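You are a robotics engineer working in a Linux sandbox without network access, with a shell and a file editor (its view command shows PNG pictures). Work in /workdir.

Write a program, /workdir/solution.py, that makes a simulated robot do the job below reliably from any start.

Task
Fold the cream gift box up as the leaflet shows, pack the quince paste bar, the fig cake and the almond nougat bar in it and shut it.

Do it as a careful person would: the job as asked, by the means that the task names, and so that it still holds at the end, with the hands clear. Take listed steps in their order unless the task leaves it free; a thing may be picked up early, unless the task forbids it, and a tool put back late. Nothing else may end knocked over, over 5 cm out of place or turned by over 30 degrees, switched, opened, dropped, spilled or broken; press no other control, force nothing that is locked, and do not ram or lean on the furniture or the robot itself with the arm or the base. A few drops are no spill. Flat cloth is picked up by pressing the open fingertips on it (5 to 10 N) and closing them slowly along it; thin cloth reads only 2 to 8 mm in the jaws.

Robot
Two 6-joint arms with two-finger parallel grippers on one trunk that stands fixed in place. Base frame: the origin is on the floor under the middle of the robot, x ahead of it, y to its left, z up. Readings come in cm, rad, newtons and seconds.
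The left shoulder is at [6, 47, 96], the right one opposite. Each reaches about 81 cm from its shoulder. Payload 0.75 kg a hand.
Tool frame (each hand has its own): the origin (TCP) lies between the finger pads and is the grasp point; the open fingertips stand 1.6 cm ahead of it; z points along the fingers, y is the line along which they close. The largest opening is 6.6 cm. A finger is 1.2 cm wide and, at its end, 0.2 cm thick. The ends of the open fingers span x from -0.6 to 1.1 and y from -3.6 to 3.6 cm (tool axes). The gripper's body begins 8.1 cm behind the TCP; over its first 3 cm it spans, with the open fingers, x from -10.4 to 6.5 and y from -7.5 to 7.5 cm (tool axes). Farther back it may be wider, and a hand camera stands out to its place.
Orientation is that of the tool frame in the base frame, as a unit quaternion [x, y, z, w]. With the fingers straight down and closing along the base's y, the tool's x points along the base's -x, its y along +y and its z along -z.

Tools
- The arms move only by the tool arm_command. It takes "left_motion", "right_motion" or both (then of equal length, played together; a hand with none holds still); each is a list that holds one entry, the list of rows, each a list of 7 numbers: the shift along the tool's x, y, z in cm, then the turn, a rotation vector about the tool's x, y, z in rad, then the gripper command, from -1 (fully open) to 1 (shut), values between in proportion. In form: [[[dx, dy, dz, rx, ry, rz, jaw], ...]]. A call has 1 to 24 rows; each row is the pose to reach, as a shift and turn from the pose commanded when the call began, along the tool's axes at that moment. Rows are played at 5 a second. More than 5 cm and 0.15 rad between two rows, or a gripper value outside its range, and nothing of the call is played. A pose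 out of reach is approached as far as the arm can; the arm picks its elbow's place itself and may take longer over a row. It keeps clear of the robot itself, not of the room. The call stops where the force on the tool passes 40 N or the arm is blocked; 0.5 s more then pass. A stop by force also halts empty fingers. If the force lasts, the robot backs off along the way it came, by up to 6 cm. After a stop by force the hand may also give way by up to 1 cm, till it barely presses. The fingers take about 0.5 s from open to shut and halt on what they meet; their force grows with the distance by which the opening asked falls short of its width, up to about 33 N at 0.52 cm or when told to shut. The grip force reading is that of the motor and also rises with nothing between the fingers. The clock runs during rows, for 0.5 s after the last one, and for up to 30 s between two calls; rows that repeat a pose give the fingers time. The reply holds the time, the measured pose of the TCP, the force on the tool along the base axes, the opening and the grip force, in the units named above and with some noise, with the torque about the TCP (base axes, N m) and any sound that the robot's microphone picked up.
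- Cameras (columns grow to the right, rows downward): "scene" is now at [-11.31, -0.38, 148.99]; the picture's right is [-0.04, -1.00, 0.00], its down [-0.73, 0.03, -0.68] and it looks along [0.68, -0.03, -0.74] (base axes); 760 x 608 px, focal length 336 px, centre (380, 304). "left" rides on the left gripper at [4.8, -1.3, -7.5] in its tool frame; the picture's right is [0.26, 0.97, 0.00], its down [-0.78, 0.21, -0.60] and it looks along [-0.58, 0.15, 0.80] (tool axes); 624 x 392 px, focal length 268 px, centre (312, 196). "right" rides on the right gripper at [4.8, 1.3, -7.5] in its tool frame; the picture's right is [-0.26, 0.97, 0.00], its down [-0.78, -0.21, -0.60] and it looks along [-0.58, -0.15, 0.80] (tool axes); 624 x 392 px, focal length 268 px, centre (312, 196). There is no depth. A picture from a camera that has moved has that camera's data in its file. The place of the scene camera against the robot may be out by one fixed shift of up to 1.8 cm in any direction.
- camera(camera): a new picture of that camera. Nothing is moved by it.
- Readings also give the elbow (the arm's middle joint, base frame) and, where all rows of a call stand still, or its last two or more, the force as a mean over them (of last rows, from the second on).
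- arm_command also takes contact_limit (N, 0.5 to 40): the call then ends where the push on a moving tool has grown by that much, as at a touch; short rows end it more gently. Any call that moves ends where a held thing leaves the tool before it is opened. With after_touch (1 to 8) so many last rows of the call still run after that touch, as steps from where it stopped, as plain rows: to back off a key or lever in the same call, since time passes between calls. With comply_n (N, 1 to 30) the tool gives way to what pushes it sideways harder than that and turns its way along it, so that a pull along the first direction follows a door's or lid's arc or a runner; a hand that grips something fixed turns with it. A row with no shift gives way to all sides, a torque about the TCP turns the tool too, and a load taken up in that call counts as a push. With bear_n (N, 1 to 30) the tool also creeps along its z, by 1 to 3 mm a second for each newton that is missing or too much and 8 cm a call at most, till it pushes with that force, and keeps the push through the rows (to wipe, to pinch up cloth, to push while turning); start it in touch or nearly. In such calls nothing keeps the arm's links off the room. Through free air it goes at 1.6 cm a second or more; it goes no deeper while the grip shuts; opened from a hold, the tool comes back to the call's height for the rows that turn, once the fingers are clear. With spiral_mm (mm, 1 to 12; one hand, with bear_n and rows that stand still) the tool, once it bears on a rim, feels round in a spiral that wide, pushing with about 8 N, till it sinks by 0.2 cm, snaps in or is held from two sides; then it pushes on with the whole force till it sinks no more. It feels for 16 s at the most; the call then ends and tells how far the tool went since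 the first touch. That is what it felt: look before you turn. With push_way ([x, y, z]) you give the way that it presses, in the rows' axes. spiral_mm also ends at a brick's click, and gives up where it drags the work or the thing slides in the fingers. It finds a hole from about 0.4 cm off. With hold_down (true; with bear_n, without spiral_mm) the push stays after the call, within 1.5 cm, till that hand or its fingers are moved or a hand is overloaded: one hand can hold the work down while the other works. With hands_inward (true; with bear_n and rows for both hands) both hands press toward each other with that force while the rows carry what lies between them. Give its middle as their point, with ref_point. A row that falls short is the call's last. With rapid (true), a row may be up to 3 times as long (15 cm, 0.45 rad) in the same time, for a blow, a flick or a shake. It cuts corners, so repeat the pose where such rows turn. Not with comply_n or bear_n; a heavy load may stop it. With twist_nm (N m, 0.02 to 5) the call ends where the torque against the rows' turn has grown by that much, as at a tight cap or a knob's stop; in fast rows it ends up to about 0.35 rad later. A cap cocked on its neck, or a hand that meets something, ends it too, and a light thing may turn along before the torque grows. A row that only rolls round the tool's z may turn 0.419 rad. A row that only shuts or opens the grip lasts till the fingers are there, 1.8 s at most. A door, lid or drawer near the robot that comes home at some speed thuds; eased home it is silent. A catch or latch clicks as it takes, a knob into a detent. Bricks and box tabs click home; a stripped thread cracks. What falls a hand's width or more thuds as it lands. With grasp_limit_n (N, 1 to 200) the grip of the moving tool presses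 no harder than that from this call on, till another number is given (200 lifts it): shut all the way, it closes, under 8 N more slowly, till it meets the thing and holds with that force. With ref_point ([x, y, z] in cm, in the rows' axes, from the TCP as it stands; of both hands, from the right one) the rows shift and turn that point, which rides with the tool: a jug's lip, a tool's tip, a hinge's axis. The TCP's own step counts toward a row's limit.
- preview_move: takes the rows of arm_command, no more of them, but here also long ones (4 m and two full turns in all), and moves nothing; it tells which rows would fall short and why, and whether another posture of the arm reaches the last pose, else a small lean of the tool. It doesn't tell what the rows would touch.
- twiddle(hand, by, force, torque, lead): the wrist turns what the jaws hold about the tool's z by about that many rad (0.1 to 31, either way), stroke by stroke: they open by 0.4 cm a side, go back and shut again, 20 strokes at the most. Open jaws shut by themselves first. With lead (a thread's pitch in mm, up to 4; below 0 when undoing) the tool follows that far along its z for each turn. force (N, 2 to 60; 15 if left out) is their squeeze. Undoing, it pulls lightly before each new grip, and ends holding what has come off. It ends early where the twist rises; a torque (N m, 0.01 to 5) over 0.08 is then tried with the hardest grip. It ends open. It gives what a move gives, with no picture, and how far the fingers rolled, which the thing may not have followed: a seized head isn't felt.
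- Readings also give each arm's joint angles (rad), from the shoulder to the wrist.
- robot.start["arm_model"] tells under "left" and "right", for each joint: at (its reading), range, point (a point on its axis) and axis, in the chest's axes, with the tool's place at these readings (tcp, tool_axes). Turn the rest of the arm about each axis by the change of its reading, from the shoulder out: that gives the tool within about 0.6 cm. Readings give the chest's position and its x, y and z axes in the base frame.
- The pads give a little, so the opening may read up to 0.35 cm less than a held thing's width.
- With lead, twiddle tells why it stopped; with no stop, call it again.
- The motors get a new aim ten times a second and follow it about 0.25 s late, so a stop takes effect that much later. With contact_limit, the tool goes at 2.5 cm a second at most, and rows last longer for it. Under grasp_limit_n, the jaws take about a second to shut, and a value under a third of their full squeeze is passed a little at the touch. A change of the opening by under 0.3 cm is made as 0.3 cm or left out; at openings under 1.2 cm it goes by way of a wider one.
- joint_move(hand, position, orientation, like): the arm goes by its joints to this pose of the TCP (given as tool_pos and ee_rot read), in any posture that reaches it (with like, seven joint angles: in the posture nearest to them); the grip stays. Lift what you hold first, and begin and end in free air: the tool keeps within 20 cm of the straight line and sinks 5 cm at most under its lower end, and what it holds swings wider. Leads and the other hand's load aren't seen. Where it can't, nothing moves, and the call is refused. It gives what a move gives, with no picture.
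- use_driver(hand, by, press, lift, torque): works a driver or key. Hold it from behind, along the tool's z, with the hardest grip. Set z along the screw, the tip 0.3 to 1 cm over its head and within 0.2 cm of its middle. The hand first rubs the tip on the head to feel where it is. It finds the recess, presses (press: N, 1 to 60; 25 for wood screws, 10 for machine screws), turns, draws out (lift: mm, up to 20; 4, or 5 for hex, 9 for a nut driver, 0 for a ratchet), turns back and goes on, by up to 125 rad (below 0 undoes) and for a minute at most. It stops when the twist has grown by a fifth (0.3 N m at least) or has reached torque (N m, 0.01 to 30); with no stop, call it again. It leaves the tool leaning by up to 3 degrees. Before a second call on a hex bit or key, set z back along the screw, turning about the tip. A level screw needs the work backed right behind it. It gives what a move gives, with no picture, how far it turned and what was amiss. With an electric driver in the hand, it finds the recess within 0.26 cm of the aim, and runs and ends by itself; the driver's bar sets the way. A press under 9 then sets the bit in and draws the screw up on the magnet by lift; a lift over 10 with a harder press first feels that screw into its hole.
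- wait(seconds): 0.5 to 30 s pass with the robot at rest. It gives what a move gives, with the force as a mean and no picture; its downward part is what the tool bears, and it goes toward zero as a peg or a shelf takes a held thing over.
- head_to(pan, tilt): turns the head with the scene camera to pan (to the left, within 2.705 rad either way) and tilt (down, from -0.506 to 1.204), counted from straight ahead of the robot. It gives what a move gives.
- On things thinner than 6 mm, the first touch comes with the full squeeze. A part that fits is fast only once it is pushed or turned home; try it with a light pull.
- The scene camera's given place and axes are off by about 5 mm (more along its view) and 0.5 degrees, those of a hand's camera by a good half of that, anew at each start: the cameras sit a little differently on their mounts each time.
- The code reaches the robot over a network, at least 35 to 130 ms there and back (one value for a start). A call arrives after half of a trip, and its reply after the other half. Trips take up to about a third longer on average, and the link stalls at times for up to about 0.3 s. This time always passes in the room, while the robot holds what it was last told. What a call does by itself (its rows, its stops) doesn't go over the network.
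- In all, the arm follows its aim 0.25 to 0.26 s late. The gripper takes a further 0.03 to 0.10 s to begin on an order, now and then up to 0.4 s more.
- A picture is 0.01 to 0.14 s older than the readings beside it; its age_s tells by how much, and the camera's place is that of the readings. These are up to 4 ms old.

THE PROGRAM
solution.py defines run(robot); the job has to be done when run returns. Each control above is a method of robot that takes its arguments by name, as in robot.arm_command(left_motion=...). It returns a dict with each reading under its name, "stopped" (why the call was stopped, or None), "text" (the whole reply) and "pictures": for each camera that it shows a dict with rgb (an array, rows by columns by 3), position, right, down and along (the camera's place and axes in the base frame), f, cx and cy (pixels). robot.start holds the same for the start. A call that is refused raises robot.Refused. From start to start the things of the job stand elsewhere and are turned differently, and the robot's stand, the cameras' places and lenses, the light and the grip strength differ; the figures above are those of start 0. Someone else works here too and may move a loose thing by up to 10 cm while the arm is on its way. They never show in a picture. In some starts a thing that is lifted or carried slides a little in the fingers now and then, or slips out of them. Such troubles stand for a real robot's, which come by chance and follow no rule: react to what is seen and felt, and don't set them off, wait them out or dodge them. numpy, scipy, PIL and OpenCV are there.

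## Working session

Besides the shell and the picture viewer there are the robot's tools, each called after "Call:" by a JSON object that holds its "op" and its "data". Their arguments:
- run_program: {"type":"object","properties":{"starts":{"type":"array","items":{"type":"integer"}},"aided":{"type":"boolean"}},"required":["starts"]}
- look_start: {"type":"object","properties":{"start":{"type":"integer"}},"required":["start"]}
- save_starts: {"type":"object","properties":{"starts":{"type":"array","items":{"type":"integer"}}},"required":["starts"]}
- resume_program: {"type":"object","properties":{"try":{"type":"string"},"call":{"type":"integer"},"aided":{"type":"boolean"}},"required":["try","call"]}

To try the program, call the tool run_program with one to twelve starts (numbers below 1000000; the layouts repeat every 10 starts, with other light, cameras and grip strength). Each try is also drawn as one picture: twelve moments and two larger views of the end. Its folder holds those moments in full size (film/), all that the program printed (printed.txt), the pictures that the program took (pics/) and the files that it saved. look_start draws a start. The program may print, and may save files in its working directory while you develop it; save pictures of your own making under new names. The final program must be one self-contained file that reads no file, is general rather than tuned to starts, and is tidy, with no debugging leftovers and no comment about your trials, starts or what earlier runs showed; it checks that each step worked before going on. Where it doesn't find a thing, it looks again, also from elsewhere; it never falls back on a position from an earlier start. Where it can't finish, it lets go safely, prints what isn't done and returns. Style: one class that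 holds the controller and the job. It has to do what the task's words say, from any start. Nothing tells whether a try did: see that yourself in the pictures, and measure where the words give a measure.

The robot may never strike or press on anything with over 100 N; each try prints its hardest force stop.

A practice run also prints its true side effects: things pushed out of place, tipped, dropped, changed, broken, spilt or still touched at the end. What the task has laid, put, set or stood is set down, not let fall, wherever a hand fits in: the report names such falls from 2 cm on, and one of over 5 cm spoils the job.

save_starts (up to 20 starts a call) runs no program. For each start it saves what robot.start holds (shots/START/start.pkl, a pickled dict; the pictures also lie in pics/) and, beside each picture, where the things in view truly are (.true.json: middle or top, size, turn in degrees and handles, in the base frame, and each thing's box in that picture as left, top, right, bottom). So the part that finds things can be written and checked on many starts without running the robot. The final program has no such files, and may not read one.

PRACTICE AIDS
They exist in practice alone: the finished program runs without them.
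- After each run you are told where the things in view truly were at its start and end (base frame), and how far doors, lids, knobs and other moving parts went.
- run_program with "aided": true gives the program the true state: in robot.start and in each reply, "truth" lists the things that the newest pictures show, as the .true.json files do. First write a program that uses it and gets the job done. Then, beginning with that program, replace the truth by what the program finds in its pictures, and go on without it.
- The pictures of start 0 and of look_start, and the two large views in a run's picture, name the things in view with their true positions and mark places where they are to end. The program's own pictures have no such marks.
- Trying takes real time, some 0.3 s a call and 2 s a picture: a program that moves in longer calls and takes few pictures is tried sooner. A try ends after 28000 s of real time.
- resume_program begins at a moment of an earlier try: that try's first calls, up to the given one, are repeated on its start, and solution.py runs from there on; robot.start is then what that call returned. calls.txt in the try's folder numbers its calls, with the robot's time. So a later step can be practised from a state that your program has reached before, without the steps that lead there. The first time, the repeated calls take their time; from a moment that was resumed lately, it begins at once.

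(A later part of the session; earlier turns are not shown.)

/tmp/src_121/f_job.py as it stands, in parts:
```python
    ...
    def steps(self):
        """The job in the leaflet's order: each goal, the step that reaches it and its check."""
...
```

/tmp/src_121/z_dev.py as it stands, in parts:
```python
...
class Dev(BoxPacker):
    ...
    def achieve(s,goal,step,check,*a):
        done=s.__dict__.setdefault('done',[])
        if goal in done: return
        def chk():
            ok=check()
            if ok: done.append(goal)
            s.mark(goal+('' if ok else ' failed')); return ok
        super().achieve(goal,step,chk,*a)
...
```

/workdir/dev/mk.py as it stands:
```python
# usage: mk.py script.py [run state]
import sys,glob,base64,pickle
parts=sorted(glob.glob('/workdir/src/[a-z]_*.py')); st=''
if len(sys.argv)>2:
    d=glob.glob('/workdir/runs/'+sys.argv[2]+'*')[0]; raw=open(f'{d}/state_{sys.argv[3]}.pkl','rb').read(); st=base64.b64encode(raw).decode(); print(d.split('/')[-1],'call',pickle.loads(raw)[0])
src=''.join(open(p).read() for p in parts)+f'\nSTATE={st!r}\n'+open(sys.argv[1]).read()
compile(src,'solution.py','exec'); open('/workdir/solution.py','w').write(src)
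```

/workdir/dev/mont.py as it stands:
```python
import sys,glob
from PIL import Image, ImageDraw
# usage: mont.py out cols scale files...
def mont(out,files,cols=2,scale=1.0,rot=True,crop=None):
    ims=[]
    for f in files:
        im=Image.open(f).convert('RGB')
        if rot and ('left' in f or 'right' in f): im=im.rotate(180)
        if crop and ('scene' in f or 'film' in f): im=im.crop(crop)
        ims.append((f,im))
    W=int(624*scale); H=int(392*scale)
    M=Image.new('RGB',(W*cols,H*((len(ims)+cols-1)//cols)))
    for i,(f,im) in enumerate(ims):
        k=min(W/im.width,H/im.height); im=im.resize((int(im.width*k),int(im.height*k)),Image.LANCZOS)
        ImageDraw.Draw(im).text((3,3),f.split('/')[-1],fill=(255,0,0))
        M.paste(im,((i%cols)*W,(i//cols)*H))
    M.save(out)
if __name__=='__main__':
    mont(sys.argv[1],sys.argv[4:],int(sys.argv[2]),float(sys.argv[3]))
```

Call:
{"op": "run_program", "data": {"starts": [90,91,92,93,94,95,96,97,98,99], "aided": false}}

```text
start 90: the program ran to its end; ended at 607 s after 308 calls; force stops 0; side effects: none; picture: runs/121_start90/film.png
truly, at the start (base frame, cm): cream gift box middle [48.4, -1.8, 74.1], turned 120.0 degrees; quince paste bar middle [39.9, 30.3, 75.0], turned 85.0 degrees; cream gift box inside top [48.1, -2.0, 74.3], turned 120.0 degrees; fig cake middle [51.2, 41.6, 75.0], turned -37.0 degrees; almond nougat bar middle [66.9, -39.6, 75.0], turned 100.0 degrees; cream gift box lid middle [34.1, -10.2, 74.1], turned to -0.0 degrees (shut 90.0, open 0.0); cream gift box back wall middle [41.2, -6.1, 74.1], turned to -0.0 degrees (shut 90.0, open 0.0); cream gift box tuck flap middle [27.3, -14.2, 74.1], turned to -0.0 degrees (shut 90.0, open 0.0); cream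 gift box right lid wing middle [28.3, -0.7, 74.1], turned to 0.0 degrees (shut 90.0, open 0.0); cream gift box left lid wing middle [39.6, -19.9, 74.1], turned to 0.0 degrees (shut 90.0, open 0.0); cream gift box right inner wall middle [38.9, 14.5, 74.1], turned to 0.0 degrees (shut 90.0, open 0.0); cream gift box right back ear middle [35.0, 4.8, 74.1], turned to 0.0 degrees (shut 90.0, open 0.0); cream gift box right wall top middle [40.3, 12.0, 74.1], turned to 0.0 degrees (shut 90.0, open 0.0); cream gift box right outer wall middle [41.8, 9.4, 74.1], turned to 0.0 degrees (shut 90.0, open 0.0); cream gift box left back ear middle [47.6, -16.8, 74.1], turned to 0.0 degrees (shut 90.0, open 0.0); cream gift box right front ear middle [49.2, 13.2, 74.1], turned to -0.0 degrees (shut 90.0, open 0.0)
truly, at the end (base frame, cm): cream gift box middle [37.2, 0.2, 74.1], turned -90.0 degrees; quince paste bar middle [39.7, 45.9, 75.0], turned 50.0 degrees; cream gift box inside top [37.6, 0.1, 74.3], turned -90.0 degrees; fig cake middle [51.3, 46.0, 75.0], turned 50.0 degrees; almond nougat bar middle [55.4, -45.6, 75.0], turned 129.0 degrees; cream gift box left inner wall middle [37.3, 19.1, 74.2], turned to 0.0 degrees (shut 90.0, open 0.0); cream gift box right inner wall middle [37.0, -18.8, 74.2], turned to -0.1 degrees (shut 90.0, open 0.0); cream gift box left lid wing middle [43.3, 11.2, 85.2], turned to -0.1 degrees (shut 90.0, open 0.0); cream gift box right lid wing middle [43.1, -11.0, 85.2], turned to 0.1 degrees (shut 90.0, open 0.0); cream gift box left wall top middle [37.3, 16.1, 74.2], turned to -0.0 degrees (shut 90.0, open 0.0); cream gift box right front ear middle [30.3, -12.3, 76.4], turned to 4.5 degrees (shut 90.0, open 0.0); cream gift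 box right wall top middle [37.1, -15.8, 74.2], turned to 0.7 degrees (shut 90.0, open 0.0); cream gift box left front ear middle [32.5, 10.5, 77.6], turned to 83.6 degrees (shut 90.0, open 0.0); cream gift box left outer wall middle [37.3, 13.2, 74.2], turned to 0.1 degrees (shut 90.0, open 0.0); cream gift box right outer wall middle [37.1, -12.8, 74.1], turned to -0.0 degrees (shut 90.0, open 0.0); cream gift box left back ear middle [40.6, 10.2, 76.8], turned to 87.8 degrees (shut 90.0, open 0.0)
truly, parts that move: cream gift box lid turns from 90 (shut) to 0 (open) degrees: -0 at the start, -2 to 12.7 on the way, 1.9 at the end; cream gift box back wall turns from 90 (shut) to 0 (open) degrees: -0 at the start, -0 to 88.2 on the way, 87.8 at the end; cream gift box tuck flap turns from 90 (shut) to 0 (open) degrees: -0 at the start, -0 to -0 on the way, 0 at the end; cream gift box right lid wing turns from 90 (shut) to 0 (open) degrees: 0 at the start, 0 to 0.1 on the way, 0.1 at the end; cream gift box left lid wing turns from 90 (shut) to 0 (open) degrees: 0 at the start, -0.1 to 36.9 on the way, -0.1 at the end; cream gift box right inner wall turns from 90 (shut) to 0 (open) degrees: 0 at the start, -0.1 to 0.1 on the way, -0.1 at the end; cream gift box right back ear turns from 90 (shut) to 0 (open) degrees: 0 at the start, -67.2 to 1.2 on the way, -37.6 at the end; cream gift box right wall top turns from 90 (shut) to 0 (open) degrees: 0 at the start, -0.1 to 0.9 on the way, 0.7 at the end
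Giving up, since folding the left ears did not work. Not done: folding the left ears, folding the right ears, raising the left side, raising the right side, latching the left side, latching the right side, packing, creasing the lid's flaps, shutting the lid, pressing the lid home.

start 91: the program ran to its end; ended at 958 s after 536 calls; force stops 0; side effects: none; picture: runs/121_start91/film.png
truly, at the start (base frame, cm): cream gift box middle [47.6, -7.7, 74.1], turned 72.0 degrees; quince paste bar middle [32.7, 29.9, 75.0], turned -76.0 degrees; cream gift box inside top [47.2, -7.6, 74.3], turned 72.0 degrees; fig cake middle [44.8, 33.4, 75.0], turned -57.0 degrees; almond nougat bar middle [34.9, -42.9, 75.0], turned -22.0 degrees; cream gift box left back ear middle [35.9, -17.1, 74.1], turned to 0.0 degrees (shut 90.0, open 0.0); cream gift box left outer wall middle [43.6, -20.1, 74.1], turned to -0.0 degrees (shut 90.0, open 0.0); cream gift box left wall top middle [42.7, -22.9, 74.1], turned to 0.0 degrees (shut 90.0, open 0.0); cream gift box left inner wall middle [41.8, -25.7, 74.1], turned to 0.0 degrees (shut 90.0, open 0.0); cream gift box left lid wing middle [28.2, -13.2, 74.1], turned to 0.0 degrees (shut 90.0, open 0.0); cream gift box right lid wing middle [35.0, 8.0, 74.1], turned to 0.0 degrees (shut 90.0, open 0.0); cream gift box back wall middle [39.6, -5.1, 74.1], turned to -0.0 degrees (shut 90.0, open 0.0); cream gift box left front ear middle [51.7, -22.1, 74.1], turned to -0.0 degrees (shut 90.0, open 0.0); cream gift box right back ear middle [43.5, 6.8, 74.1], turned to 0.0 degrees (shut 90.0, open 0.0); cream gift box lid middle [31.7, -2.6, 74.1], turned to -0.0 degrees (shut 90.0, open 0.0); cream gift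 box tuck flap middle [24.2, -0.2, 74.1], turned to -0.0 degrees (shut 90.0, open 0.0)
truly, at the end (base frame, cm): cream gift box left wall top middle [37.5, 10.0, 79.4], turned to 92.7 degrees (shut 90.0, open 0.0); cream gift box right wall top middle [37.2, -10.0, 79.4], turned to 93.5 degrees (shut 90.0, open 0.0); cream gift box left outer wall middle [37.5, 10.4, 76.8], turned to 89.5 degrees (shut 90.0, open 0.0); cream gift box right outer wall middle [37.2, -10.3, 76.8], turned to 89.5 degrees (shut 90.0, open 0.0); cream gift box left inner wall middle [37.5, 9.6, 76.8], turned to 86.5 degrees (shut 90.0, open 0.0); cream gift box right inner wall middle [37.2, -9.6, 76.8], turned to 85.7 degrees (shut 90.0, open 0.0); cream gift box left lid wing middle [37.5, 8.9, 77.3], turned to 99.0 degrees (shut 90.0, open 0.0)
truly, parts that move: cream gift box left back ear turns from 90 (shut) to 0 (open) degrees: 0 at the start, -34.3 to 156.9 on the way, 89.5 at the end; cream gift box left outer wall turns from 90 (shut) to 0 (open) degrees: -0 at the start, -0 to 90.5 on the way, 89.5 at the end; cream gift box left wall top turns from 90 (shut) to 0 (open) degrees: 0 at the start, 0 to 98.2 on the way, 92.7 at the end; cream gift box left inner wall turns from 90 (shut) to 0 (open) degrees: 0 at the start, 0 to 111 on the way, 86.5 at the end; cream gift box left lid wing turns from 90 (shut) to 0 (open) degrees: 0 at the start, -3.6 to 172 on the way, 99 at the end; cream gift box right lid wing turns from 90 (shut) to 0 (open) degrees: 0 at the start, -1.5 to 172 on the way, 95.3 at the end; cream gift box back wall turns from 90 (shut) to 0 (open) degrees: -0 at the start, -0 to 91.5 on the way, 91 at the end; cream gift box left front ear turns from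 90 (shut) to 0 (open) degrees: -0 at the start, -2.5 to 154.5 on the way, 89.5 at the end
The box is folded, packed and shut.

start 92: the program ran to its end; ended at 972 s after 552 calls; force stops 0; side effects: none; picture: runs/121_start92/film.png
truly, at the start (base frame, cm): cream gift box middle [36.6, -7.9, 74.1], turned -44.0 degrees; quince paste bar middle [27.1, 31.3, 75.0], turned 73.0 degrees; cream gift box inside top [36.8, -7.6, 74.3], turned -44.0 degrees; fig cake middle [53.3, 30.1, 75.0], turned 14.0 degrees; almond nougat bar middle [26.2, -26.9, 75.0], turned -43.0 degrees; cream gift box left back ear middle [33.4, 6.8, 74.1], turned to 0.0 degrees (shut 90.0, open 0.0); cream gift box left lid wing middle [40.3, 11.9, 74.1], turned to 0.0 degrees (shut 90.0, open 0.0); cream gift box left wall top middle [25.1, 3.3, 74.1], turned to 0.0 degrees (shut 90.0, open 0.0); cream gift box left inner wall middle [23.0, 5.3, 74.1], turned to 0.0 degrees (shut 90.0, open 0.0); cream gift box left outer wall middle [27.2, 1.2, 74.1], turned to -0.0 degrees (shut 90.0, open 0.0); cream gift box front wall middle [30.7, -13.9, 74.1], turned to 0.0 degrees (shut 90.0, open 0.0); cream gift box back wall middle [42.4, -1.8, 74.1], turned to -0.0 degrees (shut 90.0, open 0.0); cream gift box right front ear middle [39.8, -22.5, 74.1], turned to -0.0 degrees (shut 90.0, open 0.0); cream gift box lid middle [48.2, 4.1, 74.1], turned to -0.0 degrees (shut 90.0, open 0.0); cream gift box left front ear middle [21.8, -5.1, 74.1], turned to -0.0 degrees (shut 90.0, open 0.0); cream gift box right outer wall middle [45.9, -16.9, 74.1], turned to -0.0 degrees (shut 90.0, open 0.0)
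truly, at the end (base frame, cm): cream gift box right wall top middle [37.4, -9.6, 79.4], turned to 93.1 degrees (shut 90.0, open 0.0); cream gift box left wall top middle [37.6, 10.5, 79.4], turned to 92.8 degrees (shut 90.0, open 0.0); cream gift box right outer wall middle [37.4, -9.9, 76.8], turned to 89.5 degrees (shut 90.0, open 0.0); cream gift box left outer wall middle [37.6, 10.8, 76.8], turned to 89.5 degrees (shut 90.0, open 0.0); cream gift box right inner wall middle [37.4, -9.2, 76.8], turned to 86.1 degrees (shut 90.0, open 0.0); cream gift box left inner wall middle [37.6, 10.1, 76.8], turned to 86.4 degrees (shut 90.0, open 0.0); cream gift box left lid wing middle [37.6, 9.3, 77.3], turned to 99.7 degrees (shut 90.0, open 0.0)
truly, parts that move: cream gift box left back ear turns from 90 (shut) to 0 (open) degrees: 0 at the start, -33.7 to 154.5 on the way, 89.5 at the end; cream gift box left lid wing turns from 90 (shut) to 0 (open) degrees: 0 at the start, -4.5 to 172 on the way, 99.7 at the end; cream gift box left wall top turns from 90 (shut) to 0 (open) degrees: 0 at the start, 0 to 97.8 on the way, 92.8 at the end; cream gift box left inner wall turns from 90 (shut) to 0 (open) degrees: 0 at the start, 0 to 110.5 on the way, 86.4 at the end; cream gift box left outer wall turns from 90 (shut) to 0 (open) degrees: -0 at the start, -0 to 90.6 on the way, 89.5 at the end; cream gift box front wall turns from 90 (shut) to 0 (open) degrees: 0 at the start, 0 to 137.2 on the way, 89.2 at the end; cream gift box back wall turns from 90 (shut) to 0 (open) degrees: -0 at the start, -0 to 91.5 on the way, 90.9 at the end; cream gift box right front ear turns from 90 (shut) to 0 (open) degrees: -0 at the start, -1.9 to 152 on the way, 89.5 at the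 end
The box is folded, packed and shut.

start 93: the program ran to its end; ended at 917 s after 511 calls; force stops 0; side effects: none; picture: runs/121_start93/film.png
truly, at the start (base frame, cm): cream gift box middle [30.9, 16.6, 74.1], turned -117.0 degrees; quince paste bar middle [55.2, 33.1, 75.0], turned -3.0 degrees; cream gift box inside top [31.3, 16.5, 74.3], turned -117.0 degrees; fig cake middle [33.7, 40.4, 75.0], turned 36.0 degrees; almond nougat bar middle [23.1, -28.1, 75.0], turned 67.0 degrees; cream gift box right back ear middle [32.6, 1.7, 74.1], turned to 0.0 degrees (shut 90.0, open 0.0); cream gift box right wall top middle [23.7, 2.4, 74.1], turned to 0.0 degrees (shut 90.0, open 0.0); cream gift box right outer wall middle [25.0, 5.0, 74.1], turned to -0.0 degrees (shut 90.0, open 0.0); cream gift box right inner wall middle [22.4, -0.2, 74.1], turned to 0.0 degrees (shut 90.0, open 0.0); cream gift box right lid wing middle [40.9, -0.9, 74.1], turned to 0.0 degrees (shut 90.0, open 0.0); cream gift box back wall middle [38.4, 12.8, 74.1], turned to -0.0 degrees (shut 90.0, open 0.0); cream gift box lid middle [45.8, 9.1, 74.1], turned to -0.0 degrees (shut 90.0, open 0.0); cream gift box left inner wall middle [39.4, 33.5, 74.1], turned to 0.0 degrees (shut 90.0, open 0.0); cream gift box front wall middle [23.4, 20.4, 74.1], turned to 0.0 degrees (shut 90.0, open 0.0); cream gift box left wall top middle [38.1, 30.9, 74.1], turned to 0.0 degrees (shut 90.0, open 0.0); cream gift box left front ear middle [29.2, 31.5, 74.1], turned to -0.0 degrees (shut 90.0, open 0.0)
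truly, at the end (base frame, cm): cream gift box left wall top middle [37.0, 10.8, 79.4], turned to 93.4 degrees (shut 90.0, open 0.0); cream gift box right wall top middle [37.0, -9.3, 79.4], turned to 93.1 degrees (shut 90.0, open 0.0); cream gift box left outer wall middle [37.0, 11.1, 76.8], turned to 89.5 degrees (shut 90.0, open 0.0); cream gift box right outer wall middle [37.0, -9.6, 76.8], turned to 89.5 degrees (shut 90.0, open 0.0); cream gift box left inner wall middle [37.0, 10.4, 76.8], turned to 85.9 degrees (shut 90.0, open 0.0); cream gift box left lid wing middle [36.9, 9.7, 77.3], turned to 98.6 degrees (shut 90.0, open 0.0); cream gift box right inner wall middle [37.0, -8.9, 76.8], turned to 86.1 degrees (shut 90.0, open 0.0)
truly, parts that move: cream gift box right back ear turns from 90 (shut) to 0 (open) degrees: 0 at the start, -61.5 to 155.2 on the way, 89.5 at the end; cream gift box right wall top turns from 90 (shut) to 0 (open) degrees: 0 at the start, -0.1 to 98.3 on the way, 93.1 at the end; cream gift box right outer wall turns from 90 (shut) to 0 (open) degrees: -0 at the start, -0.1 to 90.5 on the way, 89.5 at the end; cream gift box right inner wall turns from 90 (shut) to 0 (open) degrees: 0 at the start, 0 to 110.4 on the way, 86.1 at the end; cream gift box right lid wing turns from 90 (shut) to 0 (open) degrees: 0 at the start, -1.5 to 172 on the way, 96.3 at the end; cream gift box back wall turns from 90 (shut) to 0 (open) degrees: -0 at the start, -0 to 95.6 on the way, 91.3 at the end; cream gift box lid turns from 90 (shut) to 0 (open) degrees: -0 at the start, -1.7 to 91.1 on the way, 91.1 at the end; cream gift box left inner wall turns from 90 (shut) to 0 (open) degrees: 0 at the start, 0 to 110.2 on the way, 85.9 at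 the end
The box is folded, packed and shut.

start 94: the program ran to its end; ended at 928 s after 522 calls; force stops 0; side effects: none; picture: runs/121_start94/film.png
truly, at the start (base frame, cm): cream gift box middle [41.7, 4.0, 74.1], turned 58.0 degrees; quince paste bar middle [36.4, 33.7, 75.0], turned -92.0 degrees; cream gift box inside top [41.4, 4.2, 74.3], turned 58.0 degrees; fig cake middle [47.3, 35.9, 75.0], turned 32.0 degrees; almond nougat bar middle [36.7, -27.5, 75.0], turned 77.0 degrees; cream gift box left wall top middle [33.2, -9.5, 74.1], turned to 0.0 degrees (shut 90.0, open 0.0); cream gift box left outer wall middle [34.8, -7.0, 74.1], turned to -0.0 degrees (shut 90.0, open 0.0); cream gift box left inner wall middle [31.6, -12.0, 74.1], turned to 0.0 degrees (shut 90.0, open 0.0); cream gift box left front ear middle [42.0, -11.0, 74.1], turned to -0.0 degrees (shut 90.0, open 0.0); cream gift box left back ear middle [28.1, -2.1, 74.1], turned to 0.0 degrees (shut 90.0, open 0.0); cream gift box right inner wall middle [51.9, 20.0, 74.1], turned to 0.0 degrees (shut 90.0, open 0.0); cream gift box right back ear middle [41.4, 19.0, 74.1], turned to 0.0 degrees (shut 90.0, open 0.0); cream gift box right wall top middle [50.3, 17.5, 74.1], turned to 0.0 degrees (shut 90.0, open 0.0); cream gift box right outer wall middle [48.7, 15.0, 74.1], turned to -0.0 degrees (shut 90.0, open 0.0); cream gift box right lid wing middle [33.5, 22.4, 74.1], turned to 0.0 degrees (shut 90.0, open 0.0); cream gift box front wall middle [48.8, -0.5, 74.1], turned to 0.0 degrees (shut 90.0, open 0.0)
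truly, at the end (base frame, cm): cream gift box right wall top middle [37.1, -10.5, 79.4], turned to 93.4 degrees (shut 90.0, open 0.0); cream gift box left wall top middle [37.5, 9.6, 79.4], turned to 92.7 degrees (shut 90.0, open 0.0); cream gift box right outer wall middle [37.1, -10.8, 76.8], turned to 89.5 degrees (shut 90.0, open 0.0); cream gift box right inner wall middle [37.1, -10.1, 76.8], turned to 85.8 degrees (shut 90.0, open 0.0); cream gift box left outer wall middle [37.5, 9.9, 76.8], turned to 89.5 degrees (shut 90.0, open 0.0); cream gift box left inner wall middle [37.5, 9.2, 76.8], turned to 86.5 degrees (shut 90.0, open 0.0); cream gift box left lid wing middle [37.4, 8.5, 77.3], turned to 98.2 degrees (shut 90.0, open 0.0)
truly, parts that move: cream gift box left wall top turns from 90 (shut) to 0 (open) degrees: 0 at the start, 0 to 98.2 on the way, 92.7 at the end; cream gift box left outer wall turns from 90 (shut) to 0 (open) degrees: -0 at the start, -0 to 90.6 on the way, 89.5 at the end; cream gift box left inner wall turns from 90 (shut) to 0 (open) degrees: 0 at the start, 0 to 110.4 on the way, 86.5 at the end; cream gift box left front ear turns from 90 (shut) to 0 (open) degrees: -0 at the start, -2.4 to 147.7 on the way, 89.5 at the end; cream gift box left back ear turns from 90 (shut) to 0 (open) degrees: 0 at the start, -29 to 156.5 on the way, 89.5 at the end; cream gift box right inner wall turns from 90 (shut) to 0 (open) degrees: 0 at the start, 0 to 110.6 on the way, 85.8 at the end; cream gift box right back ear turns from 90 (shut) to 0 (open) degrees: 0 at the start, -53.9 to 154.8 on the way, 89.5 at the end; cream gift box right wall top turns from 90 (shut) to 0 (open) degrees: 0 at the start, -0.1 to 98.3 on the way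, 93.4 at the end
The box is folded, packed and shut.

start 95: the program ran to its end; ended at 994 s after 541 calls; force stops 0; side effects: none; picture: runs/121_start95/film.png
truly, at the start (base frame, cm): cream gift box middle [48.5, 5.8, 74.1], turned 57.0 degrees; quince paste bar middle [44.3, 40.0, 75.0], turned -64.0 degrees; cream gift box inside top [48.2, 6.0, 74.3], turned 57.0 degrees; fig cake middle [32.2, 31.6, 75.0], turned 17.0 degrees; almond nougat bar middle [43.9, -26.6, 75.0], turned 55.0 degrees; cream gift box left back ear middle [34.8, -0.2, 74.1], turned to 0.0 degrees (shut 90.0, open 0.0); cream gift box left lid wing middle [28.4, 5.6, 74.1], turned to 0.0 degrees (shut 90.0, open 0.0); cream gift box left inner wall middle [38.2, -10.0, 74.1], turned to 0.0 degrees (shut 90.0, open 0.0); cream gift box left wall top middle [39.8, -7.6, 74.1], turned to 0.0 degrees (shut 90.0, open 0.0); cream gift box left outer wall middle [41.5, -5.1, 74.1], turned to -0.0 degrees (shut 90.0, open 0.0); cream gift box right lid wing middle [40.5, 24.3, 74.1], turned to 0.0 degrees (shut 90.0, open 0.0); cream gift box right back ear middle [48.4, 20.8, 74.1], turned to 0.0 degrees (shut 90.0, open 0.0); cream gift box back wall middle [41.5, 10.4, 74.1], turned to -0.0 degrees (shut 90.0, open 0.0); cream gift box left front ear middle [48.7, -9.2, 74.1], turned to -0.0 degrees (shut 90.0, open 0.0); cream gift box lid middle [34.6, 14.9, 74.1], turned to -0.0 degrees (shut 90.0, open 0.0); cream gift box tuck flap middle [28.0, 19.2, 74.1], turned to -0.0 degrees (shut 90.0, open 0.0)
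truly, at the end (base frame, cm): cream gift box left wall top middle [38.0, 10.0, 79.4], turned to 93.0 degrees (shut 90.0, open 0.0); cream gift box right wall top middle [37.8, -10.0, 79.4], turned to 92.9 degrees (shut 90.0, open 0.0); cream gift box left outer wall middle [38.0, 10.4, 76.8], turned to 89.5 degrees (shut 90.0, open 0.0); cream gift box right outer wall middle [37.8, -10.3, 76.8], turned to 89.5 degrees (shut 90.0, open 0.0); cream gift box left inner wall middle [38.0, 9.7, 76.8], turned to 86.2 degrees (shut 90.0, open 0.0); cream gift box right inner wall middle [37.9, -9.6, 76.8], turned to 86.3 degrees (shut 90.0, open 0.0); cream gift box left lid wing middle [38.0, 8.9, 77.3], turned to 99.0 degrees (shut 90.0, open 0.0)
truly, parts that move: cream gift box left back ear turns from 90 (shut) to 0 (open) degrees: 0 at the start, -33 to 154 on the way, 89.5 at the end; cream gift box left lid wing turns from 90 (shut) to 0 (open) degrees: 0 at the start, -4.5 to 172 on the way, 99 at the end; cream gift box left inner wall turns from 90 (shut) to 0 (open) degrees: 0 at the start, 0 to 110.5 on the way, 86.2 at the end; cream gift box left wall top turns from 90 (shut) to 0 (open) degrees: 0 at the start, 0 to 97.8 on the way, 93 at the end; cream gift box left outer wall turns from 90 (shut) to 0 (open) degrees: -0 at the start, -0 to 90.6 on the way, 89.5 at the end; cream gift box right lid wing turns from 90 (shut) to 0 (open) degrees: 0 at the start, -1.5 to 172 on the way, 95.1 at the end; cream gift box right back ear turns from 90 (shut) to 0 (open) degrees: 0 at the start, -60.2 to 155.1 on the way, 89.5 at the end; cream gift box back wall turns from 90 (shut) to 0 (open) degrees: -0 at the start, -0 to 91.5 on the way, 90.9 at the end
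The box is folded, packed and shut.

start 96: the program ran to its end; ended at 881 s after 504 calls; force stops 0; side effects: none; picture: runs/121_start96/film.png
truly, at the start (base frame, cm): cream gift box middle [31.7, 9.9, 74.1], turned -87.0 degrees; quince paste bar middle [37.3, 34.9, 75.0], turned -173.0 degrees; cream gift box inside top [32.1, 9.9, 74.3], turned -87.0 degrees; fig cake middle [52.8, 33.3, 75.0], turned 13.0 degrees; almond nougat bar middle [44.0, -31.8, 75.0], turned -18.0 degrees; cream gift box right wall top middle [32.4, -6.1, 74.1], turned to 0.0 degrees (shut 90.0, open 0.0); cream gift box right inner wall middle [32.6, -9.0, 74.1], turned to 0.0 degrees (shut 90.0, open 0.0); cream gift box right outer wall middle [32.3, -3.1, 74.1], turned to -0.0 degrees (shut 90.0, open 0.0); cream gift box right back ear middle [40.5, -2.2, 74.1], turned to 0.0 degrees (shut 90.0, open 0.0); cream gift box left lid wing middle [47.9, 21.8, 74.1], turned to 0.0 degrees (shut 90.0, open 0.0); cream gift box right front ear middle [24.0, -3.0, 74.1], turned to -0.0 degrees (shut 90.0, open 0.0); cream gift box left back ear middle [39.3, 22.8, 74.1], turned to 0.0 degrees (shut 90.0, open 0.0); cream gift box right lid wing middle [49.0, -0.4, 74.1], turned to 0.0 degrees (shut 90.0, open 0.0); cream gift box left inner wall middle [30.8, 28.8, 74.1], turned to 0.0 degrees (shut 90.0, open 0.0); cream gift box left wall top middle [30.9, 25.8, 74.1], turned to 0.0 degrees (shut 90.0, open 0.0); cream gift box back wall middle [40.1, 10.3, 74.1], turned to -0.0 degrees (shut 90.0, open 0.0)
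truly, at the end (base frame, cm): cream gift box left wall top middle [37.6, 10.3, 79.4], turned to 92.7 degrees (shut 90.0, open 0.0); cream gift box right wall top middle [36.8, -9.7, 79.4], turned to 92.9 degrees (shut 90.0, open 0.0); cream gift box left outer wall middle [37.6, 10.6, 76.8], turned to 89.5 degrees (shut 90.0, open 0.0); cream gift box right outer wall middle [36.8, -10.1, 76.8], turned to 89.5 degrees (shut 90.0, open 0.0); cream gift box left inner wall middle [37.5, 9.9, 76.8], turned to 86.5 degrees (shut 90.0, open 0.0); cream gift box left lid wing middle [37.5, 9.2, 77.3], turned to 99.1 degrees (shut 90.0, open 0.0); cream gift box right inner wall middle [36.8, -9.4, 76.8], turned to 86.4 degrees (shut 90.0, open 0.0)
truly, parts that move: cream gift box right wall top turns from 90 (shut) to 0 (open) degrees: 0 at the start, 0 to 98.4 on the way, 92.9 at the end; cream gift box right inner wall turns from 90 (shut) to 0 (open) degrees: 0 at the start, 0 to 110.1 on the way, 86.4 at the end; cream gift box right outer wall turns from 90 (shut) to 0 (open) degrees: -0 at the start, -0.1 to 90.5 on the way, 89.5 at the end; cream gift box right back ear turns from 90 (shut) to 0 (open) degrees: 0 at the start, -60.6 to 155.9 on the way, 89.5 at the end; cream gift box left lid wing turns from 90 (shut) to 0 (open) degrees: 0 at the start, -4.7 to 172 on the way, 99.1 at the end; cream gift box right front ear turns from 90 (shut) to 0 (open) degrees: -0 at the start, -1.8 to 155 on the way, 89.5 at the end; cream gift box left back ear turns from 90 (shut) to 0 (open) degrees: 0 at the start, -33.3 to 156.1 on the way, 89.5 at the end; cream gift box right lid wing turns from 90 (shut) to 0 (open) degrees: 0 at the start, -1.5 to 172 on the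 way, 97.1 at the end
The box is folded, packed and shut.

start 97: the program ran to its end; ended at 907 s after 505 calls; force stops 0; side effects: none; picture: runs/121_start97/film.png
truly, at the start (base frame, cm): cream gift box middle [37.3, -10.1, 74.1], turned -60.0 degrees; quince paste bar middle [36.7, 33.9, 75.0], turned -105.0 degrees; cream gift box inside top [37.6, -9.9, 74.3], turned -60.0 degrees; fig cake middle [46.9, 31.6, 75.0], turned 27.0 degrees; almond nougat bar middle [30.0, -37.5, 75.0], turned -171.0 degrees; cream gift box front wall middle [30.1, -14.3, 74.1], turned to 0.0 degrees (shut 90.0, open 0.0); cream gift box right front ear middle [36.4, -25.0, 74.1], turned to -0.0 degrees (shut 90.0, open 0.0); cream gift box left front ear middle [23.9, -3.4, 74.1], turned to -0.0 degrees (shut 90.0, open 0.0); cream gift box right outer wall middle [43.8, -21.3, 74.1], turned to -0.0 degrees (shut 90.0, open 0.0); cream gift box back wall middle [44.6, -5.8, 74.1], turned to -0.0 degrees (shut 90.0, open 0.0); cream gift box left outer wall middle [30.8, 1.2, 74.1], turned to -0.0 degrees (shut 90.0, open 0.0); cream gift box right wall top middle [45.3, -23.9, 74.1], turned to 0.0 degrees (shut 90.0, open 0.0); cream gift box left wall top middle [29.3, 3.8, 74.1], turned to 0.0 degrees (shut 90.0, open 0.0); cream gift box right back ear middle [50.7, -16.7, 74.1], turned to 0.0 degrees (shut 90.0, open 0.0); cream gift box left back ear middle [38.2, 4.9, 74.1], turned to 0.0 degrees (shut 90.0, open 0.0); cream gift box left inner wall middle [27.8, 6.3, 74.1], turned to 0.0 degrees (shut 90.0, open 0.0)
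truly, at the end (base frame, cm): cream gift box right wall top middle [37.6, -10.1, 79.4], turned to 93.6 degrees (shut 90.0, open 0.0); cream gift box left wall top middle [38.2, 10.0, 79.4], turned to 93.6 degrees (shut 90.0, open 0.0); cream gift box right outer wall middle [37.6, -10.4, 76.8], turned to 89.5 degrees (shut 90.0, open 0.0); cream gift box right inner wall middle [37.7, -9.7, 76.8], turned to 85.7 degrees (shut 90.0, open 0.0); cream gift box left outer wall middle [38.2, 10.3, 76.8], turned to 89.5 degrees (shut 90.0, open 0.0); cream gift box left inner wall middle [38.2, 9.6, 76.8], turned to 85.6 degrees (shut 90.0, open 0.0); cream gift box left lid wing middle [38.2, 8.9, 77.3], turned to 98.4 degrees (shut 90.0, open 0.0)
truly, parts that move: cream gift box front wall turns from 90 (shut) to 0 (open) degrees: 0 at the start, 0 to 137.4 on the way, 89.2 at the end; cream gift box right front ear turns from 90 (shut) to 0 (open) degrees: -0 at the start, -2.1 to 154.7 on the way, 89.5 at the end; cream gift box left front ear turns from 90 (shut) to 0 (open) degrees: -0 at the start, -2.5 to 151.2 on the way, 89.5 at the end; cream gift box right outer wall turns from 90 (shut) to 0 (open) degrees: -0 at the start, -0.1 to 90.5 on the way, 89.5 at the end; cream gift box back wall turns from 90 (shut) to 0 (open) degrees: -0 at the start, -0 to 91.5 on the way, 91.2 at the end; cream gift box left outer wall turns from 90 (shut) to 0 (open) degrees: -0 at the start, -0 to 90.6 on the way, 89.5 at the end; cream gift box right wall top turns from 90 (shut) to 0 (open) degrees: 0 at the start, -0.1 to 99.1 on the way, 93.6 at the end; cream gift box left wall top turns from 90 (shut) to 0 (open) degrees: 0 at the start, 0 to 97.8 on the way, 93.6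 at the end
The box is folded, packed and shut.

start 98: the program ran to its end; ended at 961 s after 526 calls; force stops 0; side effects: none; picture: runs/121_start98/film.png
truly, at the start (base frame, cm): cream gift box middle [35.8, -1.9, 74.1], turned -126.0 degrees; quince paste bar middle [28.2, 29.0, 75.0], turned -36.0 degrees; cream gift box inside top [36.2, -2.1, 74.3], turned -126.0 degrees; fig cake middle [62.7, 31.8, 75.0], turned -33.0 degrees; almond nougat bar middle [37.6, -28.0, 75.0], turned 18.0 degrees; cream gift box right back ear middle [35.2, -16.9, 74.1], turned to 0.0 degrees (shut 90.0, open 0.0); cream gift box back wall middle [42.7, -6.8, 74.1], turned to -0.0 degrees (shut 90.0, open 0.0); cream gift box right lid wing middle [43.0, -20.7, 74.1], turned to 0.0 degrees (shut 90.0, open 0.0); cream gift box lid middle [49.4, -11.6, 74.1], turned to -0.0 degrees (shut 90.0, open 0.0); cream gift box right outer wall middle [28.3, -12.4, 74.1], turned to -0.0 degrees (shut 90.0, open 0.0); cream gift box right wall top middle [26.5, -14.9, 74.1], turned to 0.0 degrees (shut 90.0, open 0.0); cream gift box right inner wall middle [24.8, -17.2, 74.1], turned to 0.0 degrees (shut 90.0, open 0.0); cream gift box left front ear middle [36.4, 13.1, 74.1], turned to -0.0 degrees (shut 90.0, open 0.0); cream gift box tuck flap middle [55.7, -16.2, 74.1], turned to -0.0 degrees (shut 90.0, open 0.0); cream gift box right front ear middle [21.8, -7.2, 74.1], turned to -0.0 degrees (shut 90.0, open 0.0); cream gift box front wall middle [29.0, 3.0, 74.1], turned to 0.0 degrees (shut 90.0, open 0.0)
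truly, at the end (base frame, cm): cream gift box left wall top middle [38.3, 10.3, 79.4], turned to 93.6 degrees (shut 90.0, open 0.0); cream gift box right wall top middle [38.0, -9.7, 79.4], turned to 93.5 degrees (shut 90.0, open 0.0); cream gift box left outer wall middle [38.3, 10.7, 76.8], turned to 89.5 degrees (shut 90.0, open 0.0); cream gift box left inner wall middle [38.3, 10.0, 76.8], turned to 85.7 degrees (shut 90.0, open 0.0); cream gift box right outer wall middle [38.0, -10.0, 76.8], turned to 89.5 degrees (shut 90.0, open 0.0); cream gift box left lid wing middle [38.3, 9.2, 77.3], turned to 98.5 degrees (shut 90.0, open 0.0); cream gift box right inner wall middle [38.0, -9.3, 76.8], turned to 85.8 degrees (shut 90.0, open 0.0)
truly, parts that move: cream gift box right back ear turns from 90 (shut) to 0 (open) degrees: 0 at the start, -65.6 to 157.9 on the way, 89.5 at the end; cream gift box back wall turns from 90 (shut) to 0 (open) degrees: -0 at the start, -0 to 91.5 on the way, 91.1 at the end; cream gift box right lid wing turns from 90 (shut) to 0 (open) degrees: 0 at the start, -1.5 to 172 on the way, 95.4 at the end; cream gift box lid turns from 90 (shut) to 0 (open) degrees: -0 at the start, -0 to 91.3 on the way, 91.2 at the end; cream gift box right outer wall turns from 90 (shut) to 0 (open) degrees: -0 at the start, -0.1 to 90.5 on the way, 89.5 at the end; cream gift box right wall top turns from 90 (shut) to 0 (open) degrees: 0 at the start, -0.1 to 98.3 on the way, 93.5 at the end; cream gift box right inner wall turns from 90 (shut) to 0 (open) degrees: 0 at the start, 0 to 108.6 on the way, 85.8 at the end; cream gift box left front ear turns from 90 (shut) to 0 (open) degrees: -0 at the start, -2.4 to 147.3 on the way, 89.5 at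 the end
The box is folded, packed and shut.

start 99: the program ran to its end; ended at 926 s after 503 calls; force stops 0; side effects: none; picture: runs/121_start99/film.png
truly, at the start (base frame, cm): cream gift box middle [32.5, 8.6, 74.1], turned -163.0 degrees; quince paste bar middle [30.5, 33.7, 75.0], turned -8.0 degrees; cream gift box inside top [32.6, 8.3, 74.3], turned -163.0 degrees; fig cake middle [51.5, 35.0, 75.0], turned -149.0 degrees; almond nougat bar middle [42.2, -29.0, 75.0], turned 20.0 degrees; cream gift box right lid wing middle [26.9, -10.7, 74.1], turned to 0.0 degrees (shut 90.0, open 0.0); cream gift box right back ear middle [23.0, -3.0, 74.1], turned to 0.0 degrees (shut 90.0, open 0.0); cream gift box back wall middle [35.0, 0.6, 74.1], turned to -0.0 degrees (shut 90.0, open 0.0); cream gift box lid middle [37.5, -7.2, 74.1], turned to -0.0 degrees (shut 90.0, open 0.0); cream gift box right outer wall middle [20.1, 4.7, 74.1], turned to -0.0 degrees (shut 90.0, open 0.0); cream gift box tuck flap middle [39.9, -14.8, 74.1], turned to -0.0 degrees (shut 90.0, open 0.0); cream gift box left lid wing middle [48.1, -4.0, 74.1], turned to 0.0 degrees (shut 90.0, open 0.0); cream gift box left front ear middle [41.9, 20.3, 74.1], turned to -0.0 degrees (shut 90.0, open 0.0); cream gift box left back ear middle [46.9, 4.5, 74.1], turned to 0.0 degrees (shut 90.0, open 0.0); cream gift box front wall middle [30.0, 16.6, 74.1], turned to 0.0 degrees (shut 90.0, open 0.0); cream gift box left outer wall middle [44.9, 12.5, 74.1], turned to -0.0 degrees (shut 90.0, open 0.0)
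truly, at the end (base frame, cm): cream gift box left wall top middle [38.5, 10.3, 79.4], turned to 92.7 degrees (shut 90.0, open 0.0); cream gift box right wall top middle [37.5, -9.7, 79.4], turned to 93.6 degrees (shut 90.0, open 0.0); cream gift box left outer wall middle [38.5, 10.6, 76.8], turned to 89.5 degrees (shut 90.0, open 0.0); cream gift box right outer wall middle [37.5, -10.1, 76.8], turned to 89.5 degrees (shut 90.0, open 0.0); cream gift box left inner wall middle [38.5, 9.9, 76.8], turned to 86.5 degrees (shut 90.0, open 0.0); cream gift box left lid wing middle [38.4, 9.2, 77.3], turned to 98.4 degrees (shut 90.0, open 0.0); cream gift box right inner wall middle [37.5, -9.3, 76.8], turned to 85.6 degrees (shut 90.0, open 0.0)
truly, parts that move: cream gift box right lid wing turns from 90 (shut) to 0 (open) degrees: 0 at the start, -1.5 to 172 on the way, 95.3 at the end; cream gift box right back ear turns from 90 (shut) to 0 (open) degrees: 0 at the start, -63.2 to 157 on the way, 89.5 at the end; cream gift box back wall turns from 90 (shut) to 0 (open) degrees: -0 at the start, -0 to 96.4 on the way, 91.1 at the end; cream gift box lid turns from 90 (shut) to 0 (open) degrees: -0 at the start, -0 to 91.2 on the way, 91.2 at the end; cream gift box right outer wall turns from 90 (shut) to 0 (open) degrees: -0 at the start, -0.1 to 90.5 on the way, 89.5 at the end; cream gift box tuck flap turns from 90 (shut) to 0 (open) degrees: -0 at the start, -1.8 to 112.9 on the way, 88.3 at the end; cream gift box left lid wing turns from 90 (shut) to 0 (open) degrees: 0 at the start, -3.8 to 172 on the way, 98.4 at the end; cream gift box left front ear turns from 90 (shut) to 0 (open) degrees: -0 at the start, -2.1 to 152 on the way, 89.5 at the end
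The box is folded, packed and shut.
```

```bash
cd /workdir && cat > dev/verify.py <<'E'
# usage: verify.py run -> per start: the last look into the box and the last scene picture
import sys,glob,cv2,numpy as np
tiles=[]
for d in sorted(glob.glob(f'/workdir/runs/{sys.argv[1]}_start*'),key=lambda d:int(d.split('start')[1])):
    ps=sorted(glob.glob(d+'/pics/*_scene.png'),key=lambda p:int(p.split('/')[-1].split('_')[0]))
    if len(ps)<9: continue
    col=[cv2.imread(p)[190:350,120:640] for p in (ps[-7],ps[-1])]
    col[1]=col[1][:,180:340]
    t=np.hstack(col).copy(); cv2.putText(t,d.split('start')[1],(4,18),0,0.6,(0,255,255),2); tiles.append(t)
while len(tiles)%2: tiles.append(0*tiles[0])
cv2.imwrite('/workdir/v/a.png',np.vstack([np.hstack(tiles[i:i+2]) for i in range(0,len(tiles),2)]))
E
python3 dev/verify.py 121; ls runs/121_start90/pics | grep png | tail -12; python3 dev/mont.py v/b.png 3 0.8 $(ls runs/121_start90/pics/*.png | tail -3)
```

```text
275_scene.png
292_scene.png
293_left.png
294_right.png
298_scene.png
315_scene.png
316_left.png
317_right.png
321_scene.png
338_scene.png
339_left.png
340_right.png
```

View /workdir/v/a.png

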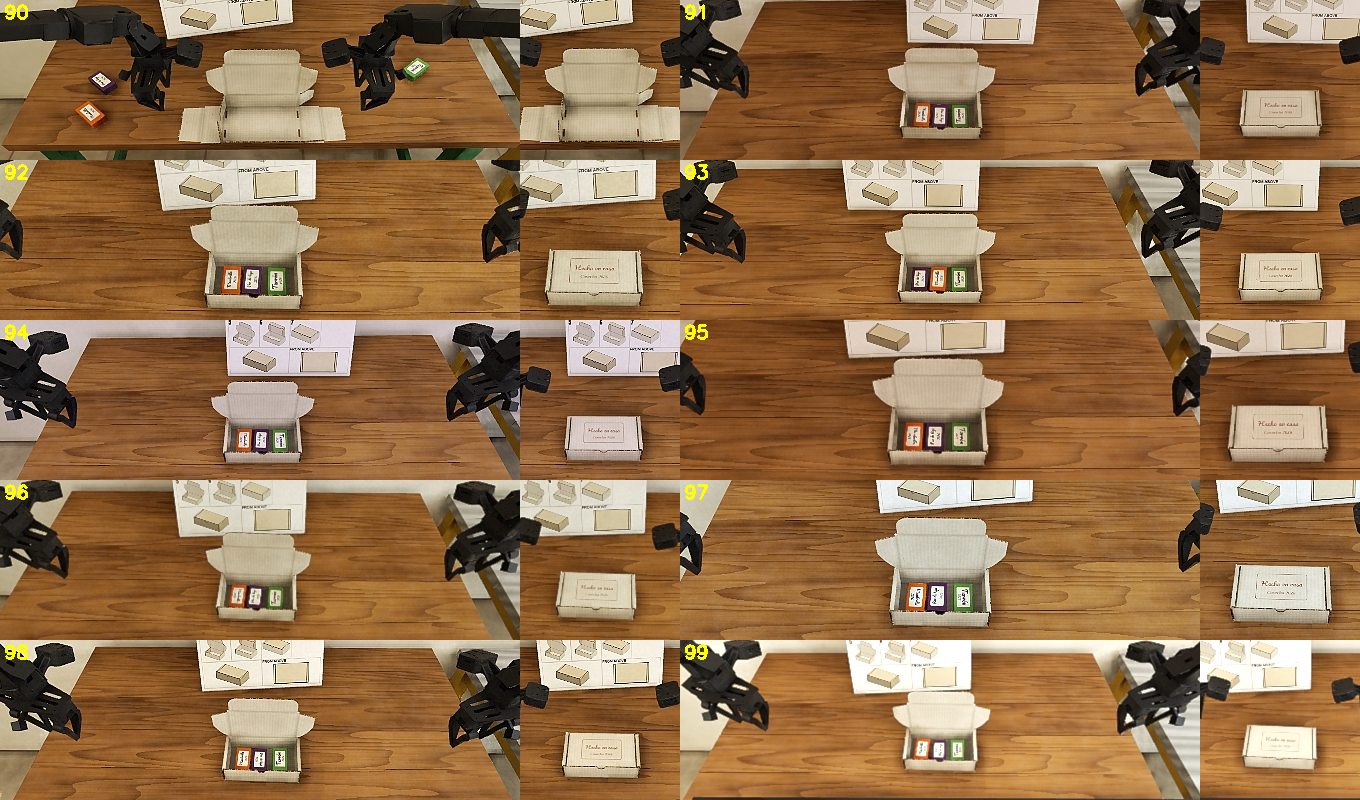

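View /workdir/v/b.png

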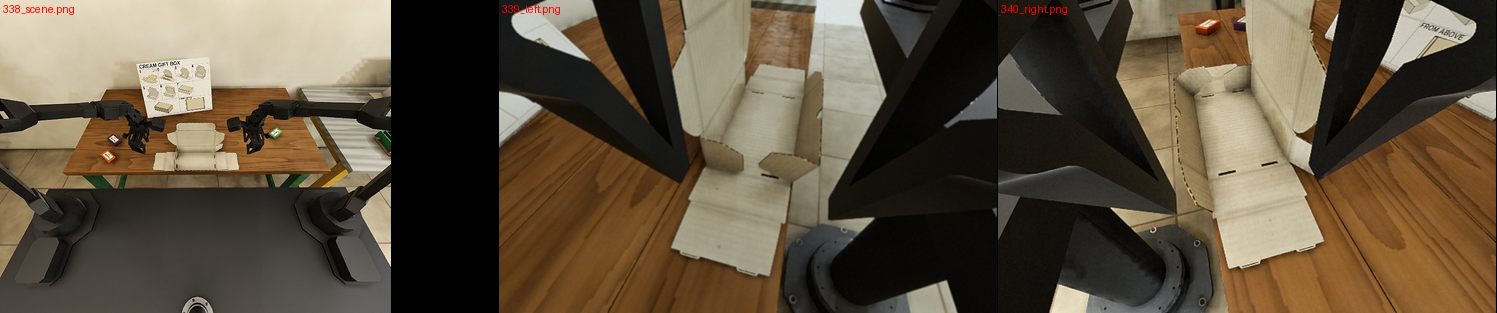

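```bash
cd /workdir && cat > dev/to_ears.py <<'E'
def script(b):
    for st in b.steps()[:7]: b.achieve(*st)
E
python3 dev/mk.py dev/to_ears.py
```

```text
(no output)
```

Call:
{"op": "run_program", "data": {"starts": [90], "aided": true}}

```text
start 90: the program ran to its end; ended at 601 s after 334 calls; force stops 0; side effects: none; picture: runs/122_start90/film.png
truly, at the start (base frame, cm): cream gift box middle [48.4, -1.8, 74.1], turned 120.0 degrees; quince paste bar middle [39.9, 30.3, 75.0], turned 85.0 degrees; cream gift box inside top [48.1, -2.0, 74.3], turned 120.0 degrees; fig cake middle [51.2, 41.6, 75.0], turned -37.0 degrees; almond nougat bar middle [66.9, -39.6, 75.0], turned 100.0 degrees; cream gift box lid middle [34.1, -10.2, 74.1], turned to -0.0 degrees (shut 90.0, open 0.0); cream gift box back wall middle [41.2, -6.1, 74.1], turned to -0.0 degrees (shut 90.0, open 0.0); cream gift box tuck flap middle [27.3, -14.2, 74.1], turned to -0.0 degrees (shut 90.0, open 0.0); cream gift box right lid wing middle [28.3, -0.7, 74.1], turned to 0.0 degrees (shut 90.0, open 0.0); cream gift box left lid wing middle [39.6, -19.9, 74.1], turned to 0.0 degrees (shut 90.0, open 0.0); cream gift box right inner wall middle [38.9, 14.5, 74.1], turned to 0.0 degrees (shut 90.0, open 0.0); cream gift box right back ear middle [35.0, 4.8, 74.1], turned to 0.0 degrees (shut 90.0, open 0.0); cream gift box right wall top middle [40.3, 12.0, 74.1], turned to 0.0 degrees (shut 90.0, open 0.0); cream gift box right outer wall middle [41.8, 9.4, 74.1], turned to 0.0 degrees (shut 90.0, open 0.0); cream gift box left back ear middle [47.6, -16.8, 74.1], turned to 0.0 degrees (shut 90.0, open 0.0); cream gift box right front ear middle [49.2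, 13.2, 74.1], turned to -0.0 degrees (shut 90.0, open 0.0)
truly, at the end (base frame, cm): cream gift box middle [37.3, 0.1, 74.2], turned -90.0 degrees; quince paste bar middle [39.9, 45.9, 75.0], turned 50.0 degrees; cream gift box inside top [37.7, 0.1, 74.3], turned -90.0 degrees; fig cake middle [51.3, 46.0, 75.0], turned 50.0 degrees; almond nougat bar middle [55.2, -45.7, 75.0], turned 129.0 degrees; cream gift box left lid wing middle [43.6, 11.2, 85.2], turned to -0.3 degrees (shut 90.0, open 0.0); cream gift box right lid wing middle [43.5, -11.1, 85.2], turned to 0.0 degrees (shut 90.0, open 0.0); cream gift box right inner wall middle [37.2, -18.8, 74.2], turned to -0.0 degrees (shut 90.0, open 0.0); cream gift box left inner wall middle [37.3, 19.0, 74.2], turned to 0.0 degrees (shut 90.0, open 0.0); cream gift box right front ear middle [30.4, -12.4, 76.5], turned to 3.9 degrees (shut 90.0, open 0.0); cream gift box left front ear middle [32.6, 10.3, 77.6], turned to 85.5 degrees (shut 90.0, open 0.0); cream gift box left wall top middle [37.3, 16.1, 74.2], turned to -0.0 degrees (shut 90.0, open 0.0); cream gift box right wall top middle [37.2, -15.9, 74.2], turned to 0.8 degrees (shut 90.0, open 0.0); cream gift box left outer wall middle [37.3, 13.1, 74.2], turned to 0.1 degrees (shut 90.0, open 0.0); cream gift box right outer wall middle [37.2, -12.9, 74.2], turned to -0.0 degrees (shut 90.0, open 0.0); cream gift box left back ear middle [40.7, 10.1, 76.9], turned to 88.7 degrees (shut 90.0, open 0.0)
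truly, parts that move: cream gift box lid turns from 90 (shut) to 0 (open) degrees: -0 at the start, -0 to 15.1 on the way, 2.6 at the end; cream gift box back wall turns from 90 (shut) to 0 (open) degrees: -0 at the start, -0 to 86.4 on the way, 85.8 at the end; cream gift box tuck flap turns from 90 (shut) to 0 (open) degrees: -0 at the start, -0 to -0 on the way, 0 at the end; cream gift box right lid wing turns from 90 (shut) to 0 (open) degrees: 0 at the start, 0 to 0 on the way, 0 at the end; cream gift box left lid wing turns from 90 (shut) to 0 (open) degrees: 0 at the start, -0.3 to 34.6 on the way, -0.3 at the end; cream gift box right inner wall turns from 90 (shut) to 0 (open) degrees: 0 at the start, 0 to 0.1 on the way, -0 at the end; cream gift box right back ear turns from 90 (shut) to 0 (open) degrees: 0 at the start, -59.2 to 0.5 on the way, -32.5 at the end; cream gift box right wall top turns from 90 (shut) to 0 (open) degrees: 0 at the start, -0.1 to 1 on the way, 0.8 at the end
```

```bash
cd /workdir && grep -E "INSPECT|MARK|PRINT|FAIL|CAL" runs/122_start90/log.txt | cut -c1-200
```

```text
#14 17s CAL n {'left': 3, 'right': 3, 'scene': 1} chi 0.72 max 1.8 box [48.65 -2.09 74.18] 120.9 cpu 0.3
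#15 17s MARK surveyed
#68 105s MARK cleared
#118 219s CAL n {'left': 7, 'right': 7, 'scene': 2} chi 1.09 max 5.3 box [37.13  3.3  74.09] -79.6 cpu 0.4
#118 219s MARK laying_out_work
#151 276s    INSPECT at [37.2  3.5] err [0.02 0.06] 0.3 front:43/40
#151 276s MARK raising_front_wall
#167 296s    INSPECT at [36.5 -0.7] err [0.01 0.1 ] 1.0 front:61/72 Rfe:12/4
#167 296s MARK folding_front_wall
#202 352s    INSPECT at [36.2 -0.9] err [0.07 0.11] 1.1 front:76/? Rfe:12/4 back:37/?
#202 352s MARK raising_back_wall
#226 414s    INSPECT at [34.7 -0.5] err [0.04 0.09] 0.3 front:74/? Rfe:12/4 back:86/?
#226 414s MARK folding_back_wall
#238 428s    INSPECT at [37.1 -0. ] err [0.01 0.06] 0.2 front:74/? Rfe:12/4 back:86/?
#262 469s    INSPECT at [37.1 -0. ] err [0.03 0.09] 0.3 front:59/? Rfe:12/4 back:86/? Lbe:81/80 Lfe:1/77
#262 469s MARK folding_left_ears_failed
#286 513s    INSPECT at [37.3  0.1] err [0.1  0.09] 0.2 front:66/? Rfe:12/4 back:87/? Lbe:84/84 Lfe:-1/82
#286 513s MARK folding_left_ears_failed+
#310 557s    INSPECT at [37.3  0.1] err [0.14 0.13] 0.3 front:64/? Rfe:12/4 back:87/? Lbe:86/86 Lfe:-2/84
#310 557s MARK folding_left_ears_failed++
#334 601s    INSPECT at [37.4  0.2] err [0.09 0.11] 0.4 front:65/? Rfe:12/4 back:87/? Lbe:89/89 Lfe:-1/86
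#334 601s MARK folding_left_ears_failed+++
#334 601s FAILED Traceback (most recent call last):
```

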